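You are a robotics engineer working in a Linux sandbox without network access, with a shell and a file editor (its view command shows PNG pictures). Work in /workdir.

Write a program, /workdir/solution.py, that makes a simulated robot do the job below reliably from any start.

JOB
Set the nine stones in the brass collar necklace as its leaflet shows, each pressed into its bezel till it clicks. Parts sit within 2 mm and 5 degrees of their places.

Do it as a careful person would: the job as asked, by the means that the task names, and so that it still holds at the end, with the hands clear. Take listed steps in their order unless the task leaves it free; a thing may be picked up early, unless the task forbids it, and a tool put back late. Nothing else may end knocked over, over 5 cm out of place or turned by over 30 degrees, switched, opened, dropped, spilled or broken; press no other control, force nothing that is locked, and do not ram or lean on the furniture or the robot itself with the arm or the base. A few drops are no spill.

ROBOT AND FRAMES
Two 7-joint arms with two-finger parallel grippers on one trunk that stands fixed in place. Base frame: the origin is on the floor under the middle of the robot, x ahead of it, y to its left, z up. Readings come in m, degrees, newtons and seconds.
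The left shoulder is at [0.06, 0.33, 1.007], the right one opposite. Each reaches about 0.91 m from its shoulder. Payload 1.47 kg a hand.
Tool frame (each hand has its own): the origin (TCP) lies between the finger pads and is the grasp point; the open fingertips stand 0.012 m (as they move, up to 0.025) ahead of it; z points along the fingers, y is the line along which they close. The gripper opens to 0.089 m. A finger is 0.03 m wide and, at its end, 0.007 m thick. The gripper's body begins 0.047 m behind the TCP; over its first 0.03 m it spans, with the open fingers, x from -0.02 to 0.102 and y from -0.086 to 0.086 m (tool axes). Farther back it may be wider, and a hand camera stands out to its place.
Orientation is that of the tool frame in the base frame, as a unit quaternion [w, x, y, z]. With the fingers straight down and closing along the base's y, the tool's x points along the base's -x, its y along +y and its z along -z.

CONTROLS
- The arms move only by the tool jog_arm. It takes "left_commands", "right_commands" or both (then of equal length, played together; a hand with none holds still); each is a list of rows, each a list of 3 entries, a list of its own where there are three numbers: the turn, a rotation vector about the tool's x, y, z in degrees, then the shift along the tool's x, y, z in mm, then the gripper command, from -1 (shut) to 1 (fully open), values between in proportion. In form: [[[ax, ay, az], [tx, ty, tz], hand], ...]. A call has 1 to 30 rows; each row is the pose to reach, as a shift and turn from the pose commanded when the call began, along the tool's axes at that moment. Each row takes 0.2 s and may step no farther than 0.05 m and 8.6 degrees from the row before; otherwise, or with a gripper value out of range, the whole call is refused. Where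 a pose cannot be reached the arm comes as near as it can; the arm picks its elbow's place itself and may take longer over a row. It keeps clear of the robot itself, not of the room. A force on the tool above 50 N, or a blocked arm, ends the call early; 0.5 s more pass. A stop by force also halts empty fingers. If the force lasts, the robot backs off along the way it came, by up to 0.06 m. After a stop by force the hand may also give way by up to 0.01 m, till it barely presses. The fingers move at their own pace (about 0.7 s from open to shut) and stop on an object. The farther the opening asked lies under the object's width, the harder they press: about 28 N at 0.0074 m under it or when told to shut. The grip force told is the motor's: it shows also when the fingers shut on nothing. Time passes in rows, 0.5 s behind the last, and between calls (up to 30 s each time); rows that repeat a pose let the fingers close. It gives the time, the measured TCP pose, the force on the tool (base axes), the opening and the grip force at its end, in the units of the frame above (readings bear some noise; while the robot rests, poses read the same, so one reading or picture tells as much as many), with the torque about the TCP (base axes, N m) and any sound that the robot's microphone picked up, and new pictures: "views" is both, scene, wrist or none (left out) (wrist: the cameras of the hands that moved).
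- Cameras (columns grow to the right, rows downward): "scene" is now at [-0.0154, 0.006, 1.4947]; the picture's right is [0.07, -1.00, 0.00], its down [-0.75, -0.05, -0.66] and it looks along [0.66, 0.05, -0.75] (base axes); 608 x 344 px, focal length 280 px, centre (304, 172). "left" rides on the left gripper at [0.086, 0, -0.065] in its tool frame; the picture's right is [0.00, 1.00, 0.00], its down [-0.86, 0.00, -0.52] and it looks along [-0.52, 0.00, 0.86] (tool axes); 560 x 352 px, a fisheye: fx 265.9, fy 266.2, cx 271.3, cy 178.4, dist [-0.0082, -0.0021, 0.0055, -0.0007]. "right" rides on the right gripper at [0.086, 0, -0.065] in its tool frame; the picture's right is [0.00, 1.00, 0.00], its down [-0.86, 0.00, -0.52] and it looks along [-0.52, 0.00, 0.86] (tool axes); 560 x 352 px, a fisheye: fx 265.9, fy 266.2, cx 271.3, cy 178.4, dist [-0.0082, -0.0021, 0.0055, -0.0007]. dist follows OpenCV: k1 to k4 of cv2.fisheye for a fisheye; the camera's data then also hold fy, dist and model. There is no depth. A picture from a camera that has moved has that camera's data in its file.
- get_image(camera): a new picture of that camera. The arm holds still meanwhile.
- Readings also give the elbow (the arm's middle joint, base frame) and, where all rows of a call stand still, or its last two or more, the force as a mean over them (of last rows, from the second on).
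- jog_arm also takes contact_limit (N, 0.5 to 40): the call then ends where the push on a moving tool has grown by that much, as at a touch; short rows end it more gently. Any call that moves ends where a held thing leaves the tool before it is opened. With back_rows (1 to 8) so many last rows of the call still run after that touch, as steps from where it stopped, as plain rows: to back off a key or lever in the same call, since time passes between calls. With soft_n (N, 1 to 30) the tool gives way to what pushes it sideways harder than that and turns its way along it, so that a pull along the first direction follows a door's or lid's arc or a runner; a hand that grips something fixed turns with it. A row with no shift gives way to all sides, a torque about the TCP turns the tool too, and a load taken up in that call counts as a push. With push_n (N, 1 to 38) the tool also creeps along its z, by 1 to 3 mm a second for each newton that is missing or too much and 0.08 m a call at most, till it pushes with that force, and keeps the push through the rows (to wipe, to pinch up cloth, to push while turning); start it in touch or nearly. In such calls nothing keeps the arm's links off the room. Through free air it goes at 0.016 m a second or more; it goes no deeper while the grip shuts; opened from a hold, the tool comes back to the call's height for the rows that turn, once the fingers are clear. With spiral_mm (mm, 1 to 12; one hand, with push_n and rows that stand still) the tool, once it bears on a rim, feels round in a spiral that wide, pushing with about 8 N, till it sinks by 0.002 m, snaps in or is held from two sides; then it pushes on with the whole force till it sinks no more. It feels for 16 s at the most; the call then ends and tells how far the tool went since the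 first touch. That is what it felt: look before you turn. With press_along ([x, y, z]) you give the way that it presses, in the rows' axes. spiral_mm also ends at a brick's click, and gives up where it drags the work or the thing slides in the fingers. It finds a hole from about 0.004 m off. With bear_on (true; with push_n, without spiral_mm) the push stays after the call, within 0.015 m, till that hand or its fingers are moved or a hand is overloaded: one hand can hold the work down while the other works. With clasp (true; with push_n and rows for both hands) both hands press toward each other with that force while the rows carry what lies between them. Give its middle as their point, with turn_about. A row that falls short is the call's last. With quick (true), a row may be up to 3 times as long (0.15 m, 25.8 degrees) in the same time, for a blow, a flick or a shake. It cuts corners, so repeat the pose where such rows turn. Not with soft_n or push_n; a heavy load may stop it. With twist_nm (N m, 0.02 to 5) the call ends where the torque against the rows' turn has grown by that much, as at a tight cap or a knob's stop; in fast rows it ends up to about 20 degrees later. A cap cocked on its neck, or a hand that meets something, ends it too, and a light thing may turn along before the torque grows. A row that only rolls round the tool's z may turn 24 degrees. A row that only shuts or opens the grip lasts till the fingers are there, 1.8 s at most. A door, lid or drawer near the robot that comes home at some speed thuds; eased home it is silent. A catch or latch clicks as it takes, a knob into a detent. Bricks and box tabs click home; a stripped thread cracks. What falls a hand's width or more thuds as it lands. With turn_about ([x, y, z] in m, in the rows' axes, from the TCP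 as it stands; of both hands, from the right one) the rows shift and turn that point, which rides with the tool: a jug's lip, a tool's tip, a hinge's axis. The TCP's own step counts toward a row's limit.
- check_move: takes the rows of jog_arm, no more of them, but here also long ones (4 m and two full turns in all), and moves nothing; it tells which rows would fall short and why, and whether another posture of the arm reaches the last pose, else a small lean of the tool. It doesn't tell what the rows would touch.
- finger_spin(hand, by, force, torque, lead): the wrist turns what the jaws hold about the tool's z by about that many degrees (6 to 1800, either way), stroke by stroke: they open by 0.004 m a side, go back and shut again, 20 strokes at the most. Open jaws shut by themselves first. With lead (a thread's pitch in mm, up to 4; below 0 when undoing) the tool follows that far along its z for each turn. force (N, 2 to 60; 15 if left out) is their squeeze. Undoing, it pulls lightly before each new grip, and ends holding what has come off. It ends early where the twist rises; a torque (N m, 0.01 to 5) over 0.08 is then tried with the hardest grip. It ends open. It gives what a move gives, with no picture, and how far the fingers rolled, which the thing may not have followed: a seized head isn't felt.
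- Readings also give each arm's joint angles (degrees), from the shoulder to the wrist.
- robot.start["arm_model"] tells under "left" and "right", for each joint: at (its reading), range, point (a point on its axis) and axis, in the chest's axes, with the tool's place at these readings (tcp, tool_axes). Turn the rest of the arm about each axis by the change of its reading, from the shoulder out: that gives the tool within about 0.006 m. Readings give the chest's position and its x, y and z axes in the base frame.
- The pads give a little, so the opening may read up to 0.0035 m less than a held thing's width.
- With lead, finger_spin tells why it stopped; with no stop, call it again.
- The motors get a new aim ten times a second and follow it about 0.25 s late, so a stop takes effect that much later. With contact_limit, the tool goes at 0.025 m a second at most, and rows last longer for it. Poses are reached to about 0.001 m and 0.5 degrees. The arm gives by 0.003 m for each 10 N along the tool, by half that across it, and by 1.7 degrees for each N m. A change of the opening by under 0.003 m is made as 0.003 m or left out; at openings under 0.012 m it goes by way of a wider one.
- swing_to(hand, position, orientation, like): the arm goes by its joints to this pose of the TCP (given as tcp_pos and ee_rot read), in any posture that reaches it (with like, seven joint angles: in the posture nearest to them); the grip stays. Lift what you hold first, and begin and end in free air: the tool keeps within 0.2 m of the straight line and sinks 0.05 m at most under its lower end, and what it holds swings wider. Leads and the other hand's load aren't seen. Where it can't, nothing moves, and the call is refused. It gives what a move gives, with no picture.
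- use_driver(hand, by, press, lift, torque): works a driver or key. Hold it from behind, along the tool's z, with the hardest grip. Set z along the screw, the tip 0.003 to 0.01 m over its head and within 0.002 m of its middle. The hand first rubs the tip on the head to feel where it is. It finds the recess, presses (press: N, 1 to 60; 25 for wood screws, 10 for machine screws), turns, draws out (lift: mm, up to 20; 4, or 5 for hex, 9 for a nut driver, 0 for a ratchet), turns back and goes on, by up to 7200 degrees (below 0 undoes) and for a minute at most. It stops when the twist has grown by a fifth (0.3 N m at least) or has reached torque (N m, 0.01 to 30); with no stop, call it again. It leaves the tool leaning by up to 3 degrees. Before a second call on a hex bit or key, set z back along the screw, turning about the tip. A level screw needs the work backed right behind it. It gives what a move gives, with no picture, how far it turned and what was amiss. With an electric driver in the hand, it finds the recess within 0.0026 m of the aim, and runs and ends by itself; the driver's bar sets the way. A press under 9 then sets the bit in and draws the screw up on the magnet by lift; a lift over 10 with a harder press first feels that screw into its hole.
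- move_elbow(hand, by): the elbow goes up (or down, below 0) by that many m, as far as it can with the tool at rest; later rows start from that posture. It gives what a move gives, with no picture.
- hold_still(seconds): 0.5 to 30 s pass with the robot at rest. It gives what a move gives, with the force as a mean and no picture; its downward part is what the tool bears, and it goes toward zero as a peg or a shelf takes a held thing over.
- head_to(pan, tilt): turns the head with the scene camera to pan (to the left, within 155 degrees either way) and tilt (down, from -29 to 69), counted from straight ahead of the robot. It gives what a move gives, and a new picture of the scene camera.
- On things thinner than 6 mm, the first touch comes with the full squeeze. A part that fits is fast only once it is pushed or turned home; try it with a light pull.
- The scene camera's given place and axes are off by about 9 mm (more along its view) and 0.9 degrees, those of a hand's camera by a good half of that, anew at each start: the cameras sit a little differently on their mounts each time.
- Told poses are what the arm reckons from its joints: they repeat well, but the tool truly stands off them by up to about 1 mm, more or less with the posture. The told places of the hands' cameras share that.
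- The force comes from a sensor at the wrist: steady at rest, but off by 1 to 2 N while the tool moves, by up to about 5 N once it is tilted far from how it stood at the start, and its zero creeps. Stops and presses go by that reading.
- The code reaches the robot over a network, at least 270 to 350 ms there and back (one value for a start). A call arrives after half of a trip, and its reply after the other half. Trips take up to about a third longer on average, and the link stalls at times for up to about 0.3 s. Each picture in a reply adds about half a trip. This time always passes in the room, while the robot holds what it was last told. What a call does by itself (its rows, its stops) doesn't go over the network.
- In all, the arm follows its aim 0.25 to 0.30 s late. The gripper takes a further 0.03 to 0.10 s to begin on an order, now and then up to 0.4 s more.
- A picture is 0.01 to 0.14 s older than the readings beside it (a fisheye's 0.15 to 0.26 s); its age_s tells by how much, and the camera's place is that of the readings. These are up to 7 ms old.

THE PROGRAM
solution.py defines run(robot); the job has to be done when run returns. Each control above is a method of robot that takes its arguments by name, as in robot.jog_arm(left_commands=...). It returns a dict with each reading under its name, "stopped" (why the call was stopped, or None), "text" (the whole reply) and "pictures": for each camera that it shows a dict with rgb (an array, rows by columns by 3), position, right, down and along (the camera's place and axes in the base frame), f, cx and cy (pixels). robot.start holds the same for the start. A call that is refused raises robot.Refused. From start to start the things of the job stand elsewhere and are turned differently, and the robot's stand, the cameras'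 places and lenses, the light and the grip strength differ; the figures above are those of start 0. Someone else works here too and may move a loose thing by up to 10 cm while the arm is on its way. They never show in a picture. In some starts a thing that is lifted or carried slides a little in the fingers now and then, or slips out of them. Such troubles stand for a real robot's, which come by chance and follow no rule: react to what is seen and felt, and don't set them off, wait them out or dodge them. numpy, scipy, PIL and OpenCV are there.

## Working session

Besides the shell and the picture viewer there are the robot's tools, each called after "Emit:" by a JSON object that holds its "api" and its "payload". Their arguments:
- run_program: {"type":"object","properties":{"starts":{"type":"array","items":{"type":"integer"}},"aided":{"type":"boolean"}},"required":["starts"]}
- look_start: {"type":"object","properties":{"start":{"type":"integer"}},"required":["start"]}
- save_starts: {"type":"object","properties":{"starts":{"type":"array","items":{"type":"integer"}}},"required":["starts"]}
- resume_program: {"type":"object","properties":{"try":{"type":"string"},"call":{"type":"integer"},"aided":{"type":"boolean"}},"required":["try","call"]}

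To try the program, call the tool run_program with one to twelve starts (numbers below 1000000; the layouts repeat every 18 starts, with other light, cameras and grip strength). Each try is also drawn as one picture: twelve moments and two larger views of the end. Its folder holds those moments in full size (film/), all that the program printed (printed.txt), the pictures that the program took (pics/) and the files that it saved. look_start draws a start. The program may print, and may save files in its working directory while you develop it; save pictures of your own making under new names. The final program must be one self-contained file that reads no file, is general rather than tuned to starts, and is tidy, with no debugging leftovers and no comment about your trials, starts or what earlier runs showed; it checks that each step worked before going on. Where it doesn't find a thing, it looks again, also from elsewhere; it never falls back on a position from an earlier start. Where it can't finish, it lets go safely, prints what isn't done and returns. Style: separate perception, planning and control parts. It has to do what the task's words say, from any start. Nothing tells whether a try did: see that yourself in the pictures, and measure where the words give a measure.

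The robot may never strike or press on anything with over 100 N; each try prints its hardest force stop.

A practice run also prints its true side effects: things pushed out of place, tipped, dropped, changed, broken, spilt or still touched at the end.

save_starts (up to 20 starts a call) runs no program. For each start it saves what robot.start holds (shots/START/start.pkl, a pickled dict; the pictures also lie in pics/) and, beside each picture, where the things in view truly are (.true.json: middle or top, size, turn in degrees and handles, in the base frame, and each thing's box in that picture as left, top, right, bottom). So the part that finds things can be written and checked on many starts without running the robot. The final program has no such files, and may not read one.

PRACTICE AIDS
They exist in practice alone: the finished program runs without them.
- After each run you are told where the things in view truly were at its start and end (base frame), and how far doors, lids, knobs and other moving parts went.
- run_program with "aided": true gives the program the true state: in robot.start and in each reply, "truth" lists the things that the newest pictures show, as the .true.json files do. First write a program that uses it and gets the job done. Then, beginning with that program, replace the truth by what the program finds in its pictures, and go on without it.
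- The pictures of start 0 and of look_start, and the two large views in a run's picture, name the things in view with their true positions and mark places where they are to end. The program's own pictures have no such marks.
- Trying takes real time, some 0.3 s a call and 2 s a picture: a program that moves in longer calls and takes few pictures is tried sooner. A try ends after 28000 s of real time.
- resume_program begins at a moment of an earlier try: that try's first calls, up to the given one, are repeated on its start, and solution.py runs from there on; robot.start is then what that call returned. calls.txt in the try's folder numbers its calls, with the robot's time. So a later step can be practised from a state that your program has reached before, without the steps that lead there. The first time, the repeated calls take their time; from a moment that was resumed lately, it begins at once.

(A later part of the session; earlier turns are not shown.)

```bash
cd /workdir; cat src/c_vision.py src/d1_table.py src/d2_survey.py; cat build.sh; python3 -m pyflakes --version; awk 'length>120{print FILENAME":"FNR": "length}' src/*.py
```

```text
# ======================================================================================
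# Perception
# ======================================================================================

class View:
    """A picture with its camera; `mount` corrects the told camera pose (shift, turn; camera axes)."""

    def __init__(self, picture, mount=np.zeros(6)):
        u, _, vt = np.linalg.svd(np.array([picture["right"], picture["down"], picture["along"]], float).T)
        self.told = Pose(np.array(picture["position"], float), u @ vt)
        self.rgb = np.asarray(picture["rgb"]).astype(np.float32)
        self.focal = np.array([picture["f"], picture.get("fy", picture["f"])], float)
        self.centre = np.array([picture["cx"], picture["cy"]], float)
        self.dist = picture["dist"] if picture.get("model") == "fisheye" else None
        self.hidden = np.zeros(self.rgb.shape[:2], np.uint8)
        self.layers = {}
        self.remount(mount)

    def without(self, bodies):
        """The same view, less the parts of the picture that these convex bodies cover."""
        view = copy(self)
        view.hidden = self.hidden.copy()
        for corners in bodies:
            cv2.fillConvexPoly(view.hidden, cv2.convexHull(self.project(corners).round().astype(np.int32)), 1)
        return view

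    def remount(self, mount):
        self.camera = self.told.times(Pose(mount[:3], rot_vec(mount[3:6])))

    def _bend(self, angle):
        k, a2 = self.dist, angle * angle
        return 1 + a2 * (k[0] + a2 * (k[1] + a2 * (k[2] + a2 * k[3])))

    def project(self, points):
        p = self.camera.local(points)
        if self.dist is None:
            return p[..., :2] / np.maximum(p[..., 2:], 1e-3) * self.focal + self.centre
        radius = np.hypot(p[..., 0], p[..., 1]) + 1e-12
        angle = np.minimum(np.arctan2(radius, p[..., 2]), 1.5)
        return p[..., :2] * (angle * self._bend(angle) / radius)[..., None] * self.focal + self.centre

    def rays(self, pixels):
        m = (np.asarray(pixels, float) - self.centre) / self.focal
        if self.dist is None:
            return unit(np.concatenate([m, np.ones_like(m[..., :1])], -1)) @ self.camera.axes.T
        bent = np.linalg.norm(m, axis=-1, keepdims=True) + 1e-12
        angle = bent
        for _ in range(5):
            angle = bent / self._bend(angle)
        return np.concatenate([m / bent * np.sin(angle), np.cos(angle)], -1) @ self.camera.axes.T

    def on_level(self, pixels, z):
        rays = self.rays(pixels)
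        return self.camera.origin + rays * ((z - self.camera.origin[2]) / rays[..., 2:])

    def shows(self, pixels, margin=3):
        height, width = self.rgb.shape[:2]
        inside = np.all((pixels > margin) & (pixels < np.array([width, height]) - 1 - margin), -1)
        if self.dist is not None:
            inside &= np.linalg.norm(pixels - [width / 2, height / 2], axis=-1) < 0.49 * width - margin
        column, row = np.moveaxis(np.where(inside[..., None], pixels, 0).astype(int), -1, 0)
        return inside & (self.hidden[row, column] == 0)

    def sample(self, pixels, image=None):
        image = self.rgb if image is None else image
        flat = np.asarray(pixels, np.float32)
        return cv2.remap(image, flat[..., 0], flat[..., 1], cv2.INTER_CUBIC, borderMode=cv2.BORDER_REPLICATE)


PROFILE_STEP = 0.25     # pixels between samples across an edge


def profiles(view, pixels, normals, reach):
    """Colours along each normal, and the offsets (pixels) at which they were taken."""
    offsets = np.arange(-reach, reach + 0.01, PROFILE_STEP)
    return view.sample(pixels[:, None] + normals[:, None] * offsets[:, None]), offsets


def peaks(strength, offsets):
    """Offset and height of the highest point of each row, to a fraction of a sample."""
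    index = strength[:, 1:-1].argmax(1) + 1
    before, top, after = (strength[np.arange(len(index)), index + k] for k in (-1, 0, 1))
    fraction = np.clip(0.5 * (before - after) / np.minimum(before - 2 * top + after, -1e-6), -1, 1)
    return offsets[index] + fraction * PROFILE_STEP, top, index


def robust_fit(misfit, steps, prior_mean, prior_sigma, scale, rounds=3):
    """Gauss-Newton with Cauchy weights on misfit(x) (pixels), from x = 0; gives x and its covariance."""
    x = np.zeros(len(steps))
    base = misfit(x)
    slope = np.stack([(misfit(np.eye(len(x))[i] * step) - base) / step for i, step in enumerate(steps)], 1)
    stiffness = np.diag(1 / np.asarray(prior_sigma, float) ** 2)
    for _ in range(rounds + 2):
        weight = 1 / (1 + ((base + slope @ x) / scale) ** 2) / scale ** 2
        normal = slope.T @ (slope * weight[:, None]) + stiffness
        x = np.linalg.solve(normal, stiffness @ prior_mean - slope.T @ (weight * base))
    return x, np.linalg.inv(normal)


# ---------------------------------------------------------------------------- the collar

OUTLINE, OUTLINE_NORMALS = plate_outline()


def yellowness(rgb):
    return (0.5 * (rgb[..., 0] + rgb[..., 1]) - rgb[..., 2]) / (rgb.mean(-1) + 15)


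def level_grid(x_range, y_range, cell, z):
    x, y = np.meshgrid(np.arange(*x_range, cell), np.arange(*y_range, cell))
    return np.dstack([x, y, np.full_like(x, z)])


def search_collar(view, plate_z):
    """Rough pose of the collar anywhere on the table, by its brass arc on the dark pad."""
    cell, half = 3 * MM, 162 * MM
    grid = level_grid((0.1, 1.1), (-0.65, 0.65), cell, plate_z)
    pixels = view.project(grid)
    brass = np.clip((yellowness(view.sample(pixels)) - 0.1) / 0.4, 0, 1)
    evidence = ((brass - 0.4) * view.shows(pixels)).astype(np.float32)
    patch = level_grid((-half, half + cell / 2), (-half, half + cell / 2), cell, 0.0)
    best = (-np.inf, None)
    for yaw in np.arange(0.0, 360.0, 4.0):
        local = patch @ rot_z(yaw) + np.append(BLOCK_CENTRE, 0)
        angle = np.degrees(np.arctan2(local[..., 0], -local[..., 1]))
        depth = plate_half_width(angle) - abs(np.hypot(local[..., 0], local[..., 1]) - ARC_RADIUS)
        plate = (depth > 0) & (abs(angle) < ARC_END)
        pad = np.all(abs(local[..., :2] - BLOCK_CENTRE) < BLOCK_HALF - 4 * MM, -1) & ~plate
        template = (plate / plate.sum() - pad / pad.sum()).astype(np.float32)
        _, score, _, (column, row) = cv2.minMaxLoc(cv2.matchTemplate(evidence, template, cv2.TM_CCORR))
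        if score > best[0]:
            middle = grid[row + len(patch) // 2, column + len(patch) // 2]
            best = (score, Pose(middle - rot_z(yaw) @ np.append(BLOCK_CENTRE, 0), rot_z(yaw)))
    return best[1] if best[0] > 0.2 else None


def plate_edges(view, collar, reach):
    """Where the picture has brass-to-pad edges near the outline: model points, pixels, normals."""
    points = OUTLINE.copy()
    facing = ((collar.local(view.camera.origin) - points) * OUTLINE_NORMALS).sum(1) > 0
    points[facing, 2] -= PLATE_THICKNESS
    pixels = view.project(collar.place(points))
    along = unit(view.project(collar.place(points + np.cross(UP, OUTLINE_NORMALS) * 1e-4)) - pixels)
    normals = along[:, ::-1] * [-1, 1]
    colours, offsets = profiles(view, pixels, normals, reach + 2)
    brass = colours @ np.array([0.75, 0.25, -0.8], np.float32)
    fall = -ndimage.gaussian_filter1d(brass, 2.5, axis=1, order=1)
    offset, height, index = peaks(fall[:, 8:-8], offsets[8:-8])
    rows = np.arange(len(index))
    inner, outer = yellowness(colours[rows, index]), yellowness(colours[rows, index + 16])
    good = view.shows(pixels) & (height > 1.5) & (inner > 0.2) & (outer < 0.6 * inner) & (outer < 0.3)
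    return points[good], (pixels + normals * offset[:, None])[good], normals[good]


def edge_misfit(view, pose, edges, bias):
    points, pixels, normals = edges
    return ((view.project(pose.place(points)) - pixels) * normals).sum(1) + bias


def fit_collar(view, guess, reaches, slack=1.0, turn=0.2):
    """The collar's pose in one picture, and how many outline points agree with it.

    Height and tilt may leave those of the guess by `slack` times what the arm's readings can be off,
    and the yaw by about `turn` radians.
    """
    sigma = np.array([0.02, 0.02, 0.5 * MM * slack, 0.002 * slack, 0.002 * slack, turn, 0.3])
    total, agreeing = np.zeros(7), 0
    for reach in reaches:
        pose = guess.nudged(total)
        edges = plate_edges(view, pose, reach)
        if len(edges[0]) < 20:
            return guess, 0
        step, _ = robust_fit(lambda x: edge_misfit(view, guess.nudged(total + x), edges, total[6] + x[6]),
                             [1e-5] * 3 + [1e-4] * 3 + [0.1], -total, sigma, max(0.3, reach / 5))
        total += step
        agreeing = int((abs(edge_misfit(view, guess.nudged(total), edges, total[6])) < 0.6).sum())
    return guess.nudged(total), agreeing


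def calibrate(views, collar):
    """The camera's mount and the collar's pose from views of the resting collar, and the worst misfit."""
    count = len(views)
    poses = [fit_collar(view, collar, (20, 12, 6, 3), slack=10)[0] for view in views]
    seen = [view.camera.inverse().times(pose) for view, pose in zip(views, poses)]
    mean_yaw = heading(sum(pose.axes[:, 0] for pose in poses))
    level = Pose(np.append(np.median([pose.origin[:2] for pose in poses], 0), collar.origin[2]), rot_z(mean_yaw))
    edges = [plate_edges(view, pose, 2) for view, pose in zip(views, poses)]
    if min(len(found[0]) for found in edges) < 40:
        return np.zeros(6), collar, np.inf

    def misfit(x):
        parts = []
        for i, view in enumerate(views):
            view.remount(x[:6])
            parts.append(edge_misfit(view, level.nudged(x[6:12] + x[13 + 6 * i:19 + 6 * i]), edges[i], x[12]))
        return np.concatenate(parts)

    pose_steps = [1e-5] * 3 + [1e-4] * 3
    sigma = [4 * MM] * 3 + [0.008] * 3 + [0.02, 0.02, 0.5 * MM, 1e-3, 1e-3, 0.1, 0.3] \
        + ([0.25 * MM] * 3 + [0.0012] * 3) * count
    total = np.zeros(len(sigma))
    for scale in (4.0, 1.0, 0.3, 0.3):
        total += robust_fit(lambda x: misfit(total + x), pose_steps * 2 + [0.1] + pose_steps * count,
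                            -total, sigma, scale)[0]
    misfit(total)
    collar = level.nudged(total[6:12])
    worst = max(np.linalg.norm(view.camera.times(pose).origin - collar.origin) for view, pose in zip(views, seen))
    return total[:6], Pose(collar.origin, rot_z(collar.yaw)), worst


# ---------------------------------------------------------------------------- the mat and the leaflet

def tones(rgb):
    """How magenta (rather than green), how warm (rather than blue) and how bright a colour is."""
    red, green, blue = np.moveaxis(np.log(np.maximum(rgb, 0) + 12), -1, 0)
    return np.stack([(red + blue) / 2 - green, red - blue, (red + green + blue) / 3], -1)


def mat_coloured(tone):
    return (tone[..., 0] < -0.085) & (tone[..., 0] > -0.3) & (tone[..., 1] < 0.25)


def disc(radius):
    return cv2.getStructuringElement(cv2.MORPH_ELLIPSE, (2 * round(radius) + 1,) * 2)


def find_mat(view):
    """The four corners of the green mat that the work lies on."""
    grid = level_grid((0.1, 1.3), (-0.9, 0.9), 5 * MM, TABLE_Z)
    pixels = view.project(grid)
    mat = mat_coloured(tones(cv2.blur(view.sample(pixels), (3, 3)))) & view.shows(pixels)
    labels, count = ndimage.label(cv2.morphologyEx(mat.astype(np.uint8), cv2.MORPH_OPEN, disc(2)))
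    sizes = np.bincount(labels.ravel(), minlength=2)
    large = np.isin(labels, 1 + np.flatnonzero(sizes[1:] > 400))
    if large.sum() < 3000:
        return None
    return cv2.boxPoints(cv2.minAreaRect(grid[large][:, :2].astype(np.float32)))


def depth_in(corners, point):
    """How far a point lies inside a polygon; below 0 outside."""
    return cv2.pointPolygonTest(corners, (float(point[0]), float(point[1])), True)


def leaflet_border(gap):
    """Pairs of points, this far inside and outside the edge of the leaflet's face, in its frame."""
    half, slope = LEAFLET_WIDTH / 2, np.tan(np.radians(LEAFLET_LEAN))
    pairs = [[(0, y, s * gap) for s in (1, -1)] for y in np.linspace(-0.96, 0.96, 24) * half]
    pairs += [[(0, side * (half - s * gap), z) for s in (1, -1)]
              for side in (1, -1) for z in np.linspace(0.01, 0.11, 8)]
    pairs = np.array(pairs, float)
    pairs[..., 0] = pairs[..., 2] * slope
    return pairs


def fit_leaflet(views, guess, spans, steps):
    """The pose near the guess at which the leaflet's white margin stands out best, and how well it does."""
    border = leaflet_border(max(steps[0], 3 * MM))
    x, y = np.meshgrid(*(np.arange(-span, span + 1e-6, step) for span, step in zip(spans[:2], steps)))
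    shifts = np.c_[x.ravel(), y.ravel(), np.zeros(x.size)]
    whiteness = [np.log(view.rgb.min(-1) + 12) for view in views]
    best = (-np.inf, guess)
    for turn in np.arange(-spans[2], spans[2] + 1e-6, steps[2]):
        turned = Pose(guess.origin, rot_z(guess.yaw + turn))
        points = turned.place(border).reshape(1, -1, 3) + shifts[:, None]
        total, count = 0.0, 1e-6
        for view, image in zip(views, whiteness):
            pixels = view.project(points)
            values, shown = view.sample(pixels, image), view.shows(pixels)
            shown = shown[:, 0::2] & shown[:, 1::2]
            total += (np.clip(values[:, 0::2] - values[:, 1::2], -0.5, 0.5) * shown).sum(1)
            count += shown.sum(1)
        score = total / np.maximum(count, len(border))
        if score.max() > best[0]:
            best = (score.max(), turned.shifted(shifts[score.argmax()]))
    return best[1], best[0]


def search_leaflet(view, collar):
    """The leaflet, which stands beyond the collar and faces the robot."""
    guess = Pose(np.append(block_middle(collar)[:2] + [0.2, 0.0], TABLE_Z), np.eye(3))
    leaflet, score = fit_leaflet([view], guess, (0.2, 0.25, 30), (6 * MM, 8 * MM, 2.0))
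    return leaflet if score > 0.15 else None


def behind_leaflet(leaflet, eye, points):
    eye, points = leaflet.local(eye), leaflet.local(points)
    normal = np.array([1.0, 0.0, -np.tan(np.radians(LEAFLET_LEAN))])
    beyond = points @ normal > -6 * MM
    part = (eye @ normal) / np.minimum((eye - points) @ normal, -1e-6)
    crossing = eye + part[..., None] * (points - eye)
    return beyond & (abs(crossing[..., 1]) < LEAFLET_WIDTH / 2 + 8 * MM) & (crossing[..., 2] < LEAFLET_HEIGHT + 0.01)


# ---------------------------------------------------------------------------- finding stones

SURVEY_CELL = 1.5 * MM
# The stones' tones, less those of the mat, and their areas (square mm); and how much these vary.
STONE_LOOKS = {"purple": (0.62, -0.17, 0.0, 600), "pink": (0.46, 0.3, 0.35, 340), "red": (0.6, 0.82, -0.15, 260)}
LOOK_SPREAD = np.array([0.15, 0.13, 0.15, 130])


@dataclass(eq=False)
class Sighting:
    kind: Kind
    place: np.ndarray
    strength: float


def stand_out(tone, shown):
    """How far a stone-sized patch stands out of its surroundings as magenta, as green and as white."""
    magenta, warm, bright = np.moveaxis(tone, -1, 0)
    white = np.clip(1.6 - abs(magenta - 0.14) / 0.1, 0, 1) * np.clip(2.0 - abs(warm - 0.15) / 0.2, 0, 1) \
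        * np.clip(bright / 0.4, 0, 1)
    maps = []
    for measure, width in ((np.maximum(magenta, 0.14), 26 * MM), (np.maximum(-magenta, 0.0), 22 * MM), (bright, 18 * MM)):
        core = cv2.morphologyEx(np.where(shown, measure, -9).astype(np.float32), cv2.MORPH_OPEN, disc(4.5 * MM / SURVEY_CELL))
        ground = cv2.morphologyEx(np.where(shown, measure, 9).astype(np.float32), cv2.MORPH_OPEN, disc(width / SURVEY_CELL))
        maps.append(np.clip(core - ground, 0, 1))
    return np.dstack([maps[0], 1.4 * maps[1], 0.7 * maps[2] * white])


def survey(views, low, high, collar, leaflet):
    """The stones that at least two of the views show between two corners of the table."""
    grid = level_grid((low[0], high[0]), (low[1], high[1]), SURVEY_CELL, TABLE_Z + 12 * MM)
    grid[over_block(collar, grid), 2] = collar.origin[2] + 8 * MM
    layers = []
    for view in views:
        pixels = view.project(grid)
        rays = unit(view.camera.origin - grid)
        shown = view.shows(pixels) & ~behind_leaflet(leaflet, view.camera.origin, grid) & (rays[..., 2] > 0.45)
        whole = tones(view.rgb[::4, ::4])
        mat = whole[mat_coloured(whole)]
        tone = tones(cv2.medianBlur(view.sample(pixels), 5)) - (np.median(mat, 0) if len(mat) > 50 else (-0.16, -0.16, 4.75))
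        layer = np.dstack([stand_out(tone, shown), tone])
        layer[cv2.erode(shown.astype(np.uint8), disc(4)) == 0] = np.nan
        layers.append(layer)
    layers = np.sort(np.array(layers, np.float32), axis=0)
    count = np.isfinite(layers[..., :1]).sum(0)
    rank = np.where(np.arange(6) < 3, count - 2, (count - 1) // 2)      # second best response, middle tone
    merged = np.where(count >= 2, np.take_along_axis(layers, np.maximum(rank, 0)[None], 0)[0], 0)
    merged[on_plate(collar, grid), 2] *= 0.35                           # brass glints white

    found = []
    for channel in range(3):
        response = cv2.GaussianBlur(merged[..., channel], (0, 0), 2)
        tops = (response == cv2.dilate(response, disc(16 * MM / SURVEY_CELL))) & (response > 0.15)
        for row, column in np.argwhere(tops):
            strength = response[row, column]
            near = np.linalg.norm(grid - grid[row, column], axis=-1) < 24 * MM
            labels, _ = ndimage.label(near & (response > 0.55 * strength))
            patch = labels == labels[row, column]
            look = np.append(np.median(merged[patch][:, 3:], 0), patch.sum() * (SURVEY_CELL / MM) ** 2)
            name = ("", "green", "white")[channel] or min(
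                STONE_LOOKS, key=lambda name: np.sum(((look - STONE_LOOKS[name]) / LOOK_SPREAD) ** 2))
            found.append(Sighting(KIND[name], grid[patch].mean(0), strength))
    kept = []
    for sighting in sorted(found, key=lambda s: -s.strength):
        if all(np.linalg.norm(sighting.place - other.place) > 15 * MM for other in kept):
            kept.append(sighting)
    return kept


#!/bin/sh
# ./build.sh [final]
cd /workdir
if [ "$1" = final ]; then cat src/[a-h]*.py > solution.py; else cat src/[a-h]*.py dev/trace.py > solution.py; fi
python3 -m py_compile solution.py && wc -l solution.py
src/d2_survey.py:22: 122
src/d2_survey.py:23: 126
src/d2_survey.py:24: 124
src/d2_survey.py:40: 125
src/d3_stone.py:158: 123
src/e_plan.py:60: 123
src/f_grasp.py:47: 122
src/f_grasp.py:160: 126
src/f_grasp.py:213: 125
src/h_job.py:46: 127
src/h_job.py:77: 125
src/h_job.py:273: 125
src/h_job.py:399: 124
src/h_job.py:433: 125
python3.13: No module named pyflakes
```

```bash
cd /workdir && ls && wc -l src/* && cat build.sh && cat src/h_job.py
```

```text
__pycache__
build.sh
dev
pics
runs
shots
solution.py
src
src_013
src_017
start0
   77 src/a_head.py
  138 src/b_things.py
  210 src/c_vision.py
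   84 src/d1_table.py
   69 src/d2_survey.py
  209 src/d3_stone.py
  256 src/e_plan.py
  227 src/f_grasp.py
  206 src/g_control.py
  516 src/h_job.py
 1992 total
#!/bin/sh
# ./build.sh [final]
cd /workdir
if [ "$1" = final ]; then cat src/[a-h]*.py > solution.py; else cat src/[a-h]*.py dev/trace.py > solution.py; fi
python3 -m py_compile solution.py && wc -l solution.py
# ======================================================================================
# The job
# ======================================================================================

TRAVEL_Z = TABLE_Z + PLATE_HEIGHT + STONE_HEIGHT + 21 * MM      # fingertips; a held stone clears set ones
LOOKOUT_Z = TABLE_Z + 0.1
# Where a hand looks over its half of the table from: aim (from the middle, outward), yaw and lean.
OVERVIEWS = (((0.0, 0.31), 70, 20), ((0.04, 0.22), 40, 15), ((0.1, 0.06), 5, -5), ((-0.06, 0.06), 30, 10))
CALIBRATION_TURNS = ((40, -10), (100, 20), (160, -10), (210, 25), (260, 0))
# Where a stone is tried in turn while it stands on the bezel's rim, from where the hole was seen.
PROBES = [np.zeros(3)] + [rot_z(angle)[:, 0] * 1.3 * MM for angle in (180, 0, 120, 300, 240, 60)]
ATTEMPTS = 16                   # for each stone
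SEARCHES = 8                    # of half the table, till a stone counts as lost


def clear_of_table(stance):
    return stance.at_least(TRAVEL_Z + FINGER_HALF * abs(np.sin(np.radians(stance.lean))))


@dataclass
class Load:
    """A stone in the hand."""
    kind: Kind
    held: Pose                  # in the tool frame
    carry: Carry


class Table:
    """What the robot knows of the things on the table."""

    def __init__(self, collar, leaflet, mat):
        self.collar, self.leaflet, self.mat = collar, leaflet, mat
        self.middle = np.append(block_middle(collar)[:2], TABLE_Z)
        self.loose = []             # sightings of stones that are not set
        self.done = []              # kind and bezel angle of the stones that are
        self.setbacks = []          # places where work on a stone went wrong
        self.bumps = []             # places where a finger met something

    def seats(self, kind):
        return {angle: seat(self.collar, angle) for angle in kind.bezel_angles if (kind, angle) not in self.done}

    def furniture(self):
        return np.vstack([leaflet_points(self.leaflet), block_points(self.collar)])

    def obstacles(self):
        return np.vstack([self.furniture()] + self.bumps + [sighting_points(s) for s in self.loose if not self.may_be_glint(s)]
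                         + [seat(self.collar, angle).place(kind.points[::3]) for kind, angle in self.done])

    def pad_spot(self):
        spots = self.collar.place(PAD_SPOTS - UP * PAD_DEPTH)
        return max(spots, key=lambda spot: min([60 * MM] + [np.linalg.norm(s.place - spot) for s in self.loose]))

    def bezel_under(self, stone):
        """The angle of the free bezel that the stone lies in, or None."""
        for angle, target in self.seats(stone.kind).items():
            if stone.pose.tilt < 20 and np.linalg.norm(stone.pose.origin - target.origin - UP * PROUD) < 3 * MM:
                return angle
        return None

    def setbacks_at(self, place):
        return sum(np.linalg.norm(place - other) < 12 * MM for other in self.setbacks)

    def may_be_glint(self, sighting):
        return sighting.kind.name == "white" and on_plate(self.collar, sighting.place, 4 * MM)

    def doubtfulness(self, sighting, kind):
        """After how many vain searches a sighting is worth a close look for a stone of this kind."""
        if sighting.kind is not kind:
            return 5 if {sighting.kind.name, kind.name} <= set(STONE_LOOKS) else np.inf
        if depth_in(self.mat, sighting.place) < -15 * MM:
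            return 4
        return 2 * (sighting.strength < 0.25 or self.may_be_glint(sighting))

    def candidate(self, kind, searches):
        """The likeliest place of a loose stone of this kind after so many searches, or None."""
        rated = [(self.doubtfulness(s, kind) + self.setbacks_at(s.place), s) for s in self.loose]
        rated = [(doubt - s.strength - over_block(self.collar, s.place), s.place) for doubt, s in rated if doubt <= searches]
        return min(rated, key=lambda option: option[0])[1] if rated else None

    def forget(self, place):
        self.loose = [s for s in self.loose if np.linalg.norm(s.place - place) > 14 * MM]

    def note_stones(self, views, low, high):
        """Replace what is known of the loose stones between two corners by what the views show."""
        def inside(place):
            return np.all(place[:2] > low[:2]) and np.all(place[:2] < high[:2])

        taken = [seat(self.collar, angle).origin for _, angle in self.done]
        seen = [s for s in survey(views, low - 30 * MM, high + 30 * MM, self.collar, self.leaflet)
                if inside(s.place) and all(np.linalg.norm(s.place - place) > 14 * MM for place in taken)]
        self.loose = [s for s in self.loose if not inside(s.place)] + seen

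    def note_half(self, side, views):
        low, high = self.mat.min(0) - 0.12, self.mat.max(0) + 0.12
        (low if side == "left" else high)[1] = self.middle[1] - HANDED[side] * 0.04
        self.note_stones(views, low, high)

    def note_leaflet(self, views):
        leaflet, score = fit_leaflet(views, self.leaflet, (0.045, 0.045, 5), (3 * MM, 3 * MM, 1.0))
        if score < 0.25:
            leaflet, score = fit_leaflet(views, self.leaflet, (0.12, 0.12, 20), (5 * MM, 6 * MM, 2.0))
        if score > 0.25:
            self.leaflet = leaflet

    def level_collar(self):
        return Pose(np.append(self.collar.origin[:2], TABLE_Z + PLATE_HEIGHT), rot_z(self.collar.yaw))

    def confirm_collar(self, view):
        """Says whether the view shows the collar where it was, and if so takes its place from this view."""
        collar, agreeing = fit_collar(view, self.level_collar(), (6, 3, 2, 2), turn=0.001)
        if agreeing < 45 or np.linalg.norm(collar.origin - self.collar.origin) > 3 * MM:
            return False
        self.collar = Pose(collar.origin, rot_z(collar.yaw))
        return True

    def note_collar(self, view):
        """Says whether the view shows the collar anywhere, and well enough to take its pose from."""
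        guesses = [self.level_collar(), search_collar(view, TABLE_Z + PLATE_HEIGHT)]
        collar, agreeing = max((fit_collar(view, guess, (14, 8, 4, 2, 2)) for guess in guesses if guess),
                               key=lambda fit: fit[1])
        shift = np.linalg.norm(block_middle(collar) - block_middle(self.collar))
        if agreeing >= 50:
            self.collar = Pose(collar.origin, rot_z(collar.yaw))
        return agreeing >= 100 and shift < 30 * MM


class Job:
    """The steps that the robot takes. One arm works at a time; the other waits aside."""

    def __init__(self, robot):
        self.robot = robot
        self.arms = {side: Arm(robot, side) for side in HANDED}
        self.arm = self.arms["right"]
        self.table = None
        self.load = None
        self.doubt = False          # stones may lie elsewhere than they were seen
        self.failures = 0           # in the work on the present stone
        self.unclicked = None       # kind and bezel angle of a stone that did not click when it was to be pressed

    @property
    def clicks(self):
        return sum(arm.clicks for arm in self.arms.values())

    # ------------------------------------------------------------------------ getting about

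    def sides(self):
        """The side of the working arm, then the other."""
        return sorted(HANDED, key=lambda side: side != self.arm.side)

    def travel(self, goal, travel_z=TRAVEL_Z):
        if goal is None:
            raise Trouble(f"the {self.arm.side} hand has no way there")
        arm, leaflet = self.arm, leaflet_points(self.table.leaflet)
        arm.rise(TRAVEL_Z)
        if arm.twisted:
            arm.untwist(leaflet)
        arm.straighten()
        arm.travel(goal, travel_z, leaflet)

    def take_turn(self, side):
        if side != self.arm.side:
            self.park()
        self.arm = self.arms[side]

    def park(self):
        if not self.arm.parked:
            self.travel(parking(self.arm.side), LOOKOUT_Z)

    # ------------------------------------------------------------------------ looking

    def look(self):
        """A view from the working hand, less its fingers and what they hold."""
        return self.unobstructed(self.arm.look())

    def unobstructed(self, view):
        stones = [self.arm.tool.times(self.load.held).place(1.15 * self.load.kind.points)] if self.load else []
        return view.without(list(self.arm.fingers()) + stones)

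    def look_from(self, target, distance, yaw, lean):
        self.travel(view_near(self.arm.side, target, distance, yaw, lean, self.table.furniture()), TRAVEL_Z + 20 * MM)
        return self.look()

    def look_at_table(self):
        """Find the collar, the mat and the leaflet with the head's camera."""
        for arm in self.arms.values():
            arm.travel(parking(arm.side), parking(arm.side).tip[2], np.zeros((0, 3)))
        for pan, tilt in ((0, 50), (12, 42), (-12, 42), (0, 60)):
            view = View(self.robot.head_to(pan=pan, tilt=tilt)["pictures"]["scene"])
            collar, mat = search_collar(view, TABLE_Z + PLATE_HEIGHT), find_mat(view)
            leaflet = collar and search_leaflet(view, collar)
            if leaflet and mat is not None:
                return Table(collar, leaflet, mat)
        raise Trouble("the collar and its leaflet are not in sight")

    def overview(self, turn=0):
        """Views of the working arm's half of the table, from other places with each turn."""
        handed = HANDED[self.arm.side]
        shift = rot_z(130.0 * turn)[:2, 0] * 0.07 * min(turn, 1)
        views = [self.look_from(self.table.middle + np.append((aim + shift) * [1, handed], 0), 0.36, yaw * handed, lean)
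                 for aim, yaw, lean in OVERVIEWS]
        self.table.note_leaflet(views)
        return views

    def find_collar(self):
        for distance, turn in ((0.22, 0), (0.22, 0), (0.34, 0), (0.24, 60), (0.4, -60), (0.24, -60)):
            view = self.look_from(block_middle(self.table.collar), distance, self.arm.stance.yaw + turn, 10.0)
            if self.table.note_collar(view):
                return
        raise Trouble("the collar is not in sight")

    def calibrate_camera(self):
        """Work out how the hand's camera sits, from views round the collar."""
        arm, table = self.arm, self.table
        best = (np.inf, arm.mount, table.collar)
        for attempt in range(5):
            middle = block_middle(table.collar)
            facing = heading(middle - SHOULDER[arm.side]) + 7.0 * attempt
            views = [self.look_from(middle, 0.215, facing + turn * HANDED[arm.side], lean)
                     for turn, lean in CALIBRATION_TURNS]
            rough = search_collar(views[-1], TABLE_Z + PLATE_HEIGHT) or table.collar
            mount, table.collar, worst = calibrate(views, rough)
            best = min(best, (worst, mount, table.collar), key=lambda result: result[0])
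            if best[0] < (1.5 + attempt) * MM:
                arm.mount = best[1]
                return
        raise Trouble(f"the {arm.side} camera's views of the collar do not agree")

    def get_to_know(self, side):
        """Calibrate the camera of this side, and see what lies on its half of the table."""
        self.take_turn(side)
        views = self.overview()
        self.calibrate_camera()
        for view in views:
            view.remount(self.arm.mount)
        self.table.note_leaflet(views)
        self.table.note_half(side, views)

    def get_bearings(self):
        self.table = table = self.look_at_table()
        for side in self.sides():
            for attempts_left in (2, 1, 0):
                try:
                    self.get_to_know(side)
                    break
                except Trouble:
                    if not attempts_left:
                        raise
        offset = (block_middle(table.collar) - table.middle)[:2]
        if np.linalg.norm(offset) < 25 * MM:                # by this much the head's camera was off
            table.mat = (table.mat + offset).astype(np.float32)

    def find(self, kind):
        """The place of a loose stone of this kind; looks over the table again till one shows. None if none does."""
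        if self.unclicked and self.unclicked[0] is kind:
            return seat(self.table.collar, self.unclicked[1]).origin
        sides = self.sides()
        for searches in range(SEARCHES):
            place = None if self.doubt else self.table.candidate(kind, searches)
            if place is not None:
                return place
            self.take_turn(sides[searches % 2])
            views = self.overview(searches // 2)
            if not any(self.table.confirm_collar(view) for view in views[::-1]):
                self.find_collar()
            self.table.note_half(self.arm.side, views)
            self.doubt = False
        return self.table.candidate(kind, SEARCHES + ATTEMPTS)

    def close_views(self, place):
        """Views of a place from close by, with the nearer hand; from other sides after each setback there."""
        setbacks = self.table.setbacks_at(place)
        obstacles = np.vstack([self.table.furniture(), fence_points(self.table.mat)])
        for side in sorted(HANDED, key=lambda side: np.linalg.norm(place - SHOULDER[side]) - 0.06 * (side == self.arm.side)):
            stances = stone_views(side, place, self.arms[side].stance.yaw + 100.0 * setbacks, obstacles)
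            if stances:
                break
        else:
            raise Trouble("neither hand can look there")
        self.take_turn(side)
        self.arm.rise(TRAVEL_Z)
        self.arm.set_opening(FULL_OPENING)
        self.travel(stances[0])
        views = [self.look()]
        for stance in stances[1:]:
            self.arm.move(stance)
            views.append(self.look())
        return views

    def examine(self, kind, place):
        """The stone that was sighted at this place, with its pose; it is taken off the list of loose ones."""
        table, views = self.table, self.close_views(place)
        if over_block(table.collar, place, 10 * MM) and not any(table.confirm_collar(view) for view in views):
            self.find_collar()
        table.note_stones(views, place - 60 * MM, place + 60 * MM)
        near = [s.place for s in table.loose if np.linalg.norm(s.place - place) < 15 * MM]
        stone = locate_stone(views, kind, near[0] if near else place, table.collar)
        if stone is None:
            raise Trouble(f"no {kind.name} stone lies where one was seen")
        table.forget(stone.pose.origin)
        return stone

    # ------------------------------------------------------------------------ handling

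    def plan(self, stone, by_pad):
        """Straight into a bezel if that can be done and is wanted, else by way of the pad."""
        table, obstacles, carries = self.table, self.table.obstacles(), []
        for side in self.sides() if stone.flat and not by_pad else ():
            carries.append(plan_setting(side, stone, table.seats(stone.kind), obstacles))
            if carries[-1] and carries[-1].cost < 6:
                return carries[-1]
        if not (any(carries) and on_open_pad(table.collar, stone.pose.origin)):
            for floor_z, side in product(floors_round(stone, table.collar), self.sides()):
                carries.append(plan_relaying(side, stone, floor_z, table.pad_spot(), table.collar, obstacles))
                if carries[-1] and carries[-1].cost < 12:
                    break
        if not any(carries):
            raise Trouble(f"neither hand can take the {stone.kind.name} stone where it lies")
        return min(filter(None, carries), key=lambda carry: carry.cost + 8 * (not carry.into_bezel))

    def come_down(self, stance, pace):
        """Lower the open fingers to a stance, or nearly."""
        arm = self.arm
        if arm.feel(stance, pace):
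            if arm.stance.tip[2] > stance.tip[2] + min(1.5 + 0.5 * len(self.table.bumps), 3.5) * MM:
                self.table.bumps.append(arm.fingers()[:2].mean(1) - UP * 10 * MM)
                raise Trouble("something is in the way of the fingers")
            arm.move(stance_of(arm.aim).shifted(UP * 0.5 * MM))

    def pick(self, stone, carry):
        """Take the stone and lift it; says whether it came, or is fast in a bezel."""
        self.take_turn(carry.side)
        arm, stance, name = self.arm, carry.pick, stone.kind.name
        width = stone.width(stance.axes[:, 1])
        arm.rise(TRAVEL_Z)
        arm.set_opening(width + PLAY)
        self.travel(clear_of_table(stance))
        self.come_down(stance.shifted(UP * 18 * MM), BRISK)
        seen = check_stone(arm.look(), stone) or (stone.pose if self.failures >= 3 else None)
        if seen is None or np.linalg.norm(seen.origin - stone.pose.origin) > (3 + 0.3 * self.failures) * MM:
            raise Trouble(f"the {name} stone has moved")
        self.come_down(stance.shifted(seen.origin - stone.pose.origin), GENTLE)
        held = arm.tool.inverse().times(Pose(seen.origin, stone.pose.axes))
        arm.set_opening(0.0)
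        if not arm.holding or (stone.flat and abs(arm.opening - width) > 4 * MM):
            arm.set_opening(width + PLAY)
            raise Trouble(f"the fingers missed the {name} stone")
        self.load = Load(stone.kind, Pose(held.origin * [1, 0, 1], held.axes) if stone.flat else held, carry)
        if on_plate(self.table.collar, seen.origin) and arm.feel(stance_of(arm.aim).shifted(UP * 8 * MM), GENTLE):
            self.let_go(RELEASE_PLAY)
            return False
        arm.rise(TRAVEL_Z)
        return True

    def let_go(self, play):
        """Open the fingers a little and lift them clear; the stone is a loose one again."""
        arm, load = self.arm, self.load
        self.table.loose.append(Sighting(load.kind, arm.tool.place(load.held.origin), 1.0))
        self.load = None
        arm.set_opening(arm.opening + play)
        arm.rise(TRAVEL_Z)

    def lower_and_let_go(self, stance):
        if self.arm.touch_down(stance, below=10 * MM) is None or not self.arm.holding:
            raise Trouble(f"the {self.load.kind.name} stone did not come to rest")
        self.let_go(PLAY)

    def hover(self, choose):
        """Go over the stance that `choose` plans, with the collar's place checked; gives it and the view from there."""
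        steady = False
        for _ in range(4):
            stance, before = choose(), self.table.collar
            self.travel(stance and clear_of_table(stance))
            view = self.arm.look()
            if self.table.confirm_collar(self.unobstructed(view)) or steady:
                return stance, view
            self.find_collar()
            steady = np.linalg.norm(self.table.collar.origin - before.origin) < 3 * MM
        raise Trouble("the collar does not stay in one place")

    def lay_down(self):
        """Lay the held stone on the pad."""
        load, table = self.load, self.table
        stance, _ = self.hover(lambda: best_laying(self.arm.side, load.kind, load.held, load.carry.put.lean,
                                                   table.pad_spot(), table.collar, table.obstacles())[1])
        self.lower_and_let_go(stance)

    def put_back(self):
        self.travel(clear_of_table(self.load.carry.pick))
        self.lower_and_let_go(self.load.carry.pick)

    def put_down_here(self):
        stance = stance_of(self.arm.aim)
        self.lower_and_let_go(stance.shifted(UP * (TABLE_Z + GRIP_HEIGHT - stance.tip[2])))

    def line_up(self):
        """Hold the stone over a bezel and look at both; gives the stance down in the bezel, and the bezel's angle."""
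        arm, table, kind, held = self.arm, self.table, self.load.kind, self.load.held
        lean = self.load.carry.put.lean
        stance, view = self.hover(lambda: best_setting(arm.side, kind, held, lean, table.seats(kind), table.obstacles())[1])
        expected = arm.tool.times(held)
        seen = check_stone(view, Stone(kind, expected)) or expected
        turn = wrap(seen.yaw - expected.yaw)
        if np.linalg.norm(seen.origin - expected.origin) > 2.5 * MM or abs(turn) > 4 + 0.7 * self.failures:
            raise Trouble(f"the {kind.name} stone has slid in the fingers")
        likeliest = Pose(seen.origin, rot_z(0.3 * turn) @ expected.axes)     # the fingers hide much of its outline
        angle, target = min(table.seats(kind).items(), key=lambda item: np.linalg.norm(item[1].origin - seen.origin))
        options = setting_stances(kind, arm.tool.inverse().times(likeliest), lean, target)
        return min(options, key=lambda option: abs(wrap(option.yaw - stance.yaw))), angle

    def insert(self):
        """Bring the held stone down into a bezel and let go; gives the bezel's angle."""
        arm, name, clicks = self.arm, self.load.kind.name, self.clicks
        for _ in range(2):
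            stance, angle = self.line_up()
            for probe in PROBES:
                arm.rise(stance.tip[2] + 14 * MM)
                height = arm.touch_down(stance.shifted(rot_z(stance.yaw) @ probe), above=8 * MM, below=5 * MM)
                if not arm.holding:
                    raise Trouble(f"the {name} stone slipped out of the fingers")
                if height is None or height > RIM_HEIGHT + 3 * MM:
                    break
                if height < PROUD + 1.4 * MM or self.clicks > clicks:
                    self.let_go(RELEASE_PLAY)
                    return angle
            self.find_collar()
        raise Trouble(f"the {name} stone does not go into its bezel")

    def press_home(self, kind, angle):
        """Press the stone that lies in this bezel with the shut fingertips till it clicks."""
        arm, table, clicks = self.arm, self.table, self.clicks
        arm.rise(TRAVEL_Z)
        arm.set_opening(0.0)
        stance, _ = self.hover(lambda: best_pressing(arm.side, seat(table.collar, angle), arm.stance.yaw, table.furniture()))
        height = arm.touch_down(pressing(seat(table.collar, angle), stance.yaw, stance.lean), above=5 * MM)
        if height is None:
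            raise Trouble(f"no {kind.name} stone lies in the bezel")
        if self.clicks == clicks and height < 2.5 * MM:
            arm.press()
        if self.clicks == clicks:
            self.unclicked = (kind, angle)
            raise Trouble(f"the {kind.name} stone did not click")

    def note_set(self, kind, angle):
        self.table.done.append((kind, angle))
        self.table.forget(seat(self.table.collar, angle).origin)
        self.table.bumps = []

    def work_on(self, kind, place):
        """Set the stone that was sighted at this place, or bring it a step nearer to that."""
        unclicked, self.unclicked, clicks = self.unclicked, None, self.clicks
        stone = self.examine(kind, place)
        angle = self.table.bezel_under(stone)
        if angle is None or unclicked == (kind, angle):
            carry = self.plan(stone, by_pad=angle is not None)
            if not self.pick(stone, carry):
                if angle is None:
                    raise Trouble(f"the {kind.name} stone is stuck")
                self.note_set(kind, angle)              # it bears a pull: it has clicked before
                return
            if not carry.into_bezel:
                self.lay_down()
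                return
            angle = self.insert()
        if self.clicks == clicks:
            self.press_home(kind, angle)
        self.note_set(kind, angle)
        self.arm.rise(TRAVEL_Z)

    def recover(self):
        """Put down what the hand holds and lift it clear."""
        self.doubt = True
        for put_down in (self.lay_down, self.put_back, self.put_down_here):
            if self.load and self.arm.holding:
                with suppress(Trouble):
                    put_down()
        self.load = None
        with suppress(Trouble):
            self.arm.rise(TRAVEL_Z)

    def set_stone(self, kind):
        """Set one more stone of this kind; says whether that was done."""
        count, self.failures = len(self.table.done), 0
        for _ in range(ATTEMPTS):
            place = None
            try:
                place = self.find(kind)
                if place is None:
                    break
                self.work_on(kind, place)
            except Trouble as trouble:
                print(f"Trying again: {trouble}.")
                self.failures += 1
                self.table.setbacks += [] if place is None else [place]
                self.recover()
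            if len(self.table.done) > count:
                return True
        return False

    def stand_clear(self):
        self.recover()
        with suppress(Trouble):
            self.park()


def run(robot):
    job = Job(robot)
    try:
        job.get_bearings()
    except Trouble as trouble:
        print(f"Not done, no stone is set: {trouble}.")
        return
    try:
        unset = [kind.name for kind in KINDS for _ in kind.bezel_angles if not job.set_stone(kind)]
    finally:
        job.stand_clear()
    print(f"Not done, these stones are not set: {', '.join(unset)}." if unset else "All nine stones are set.")
```

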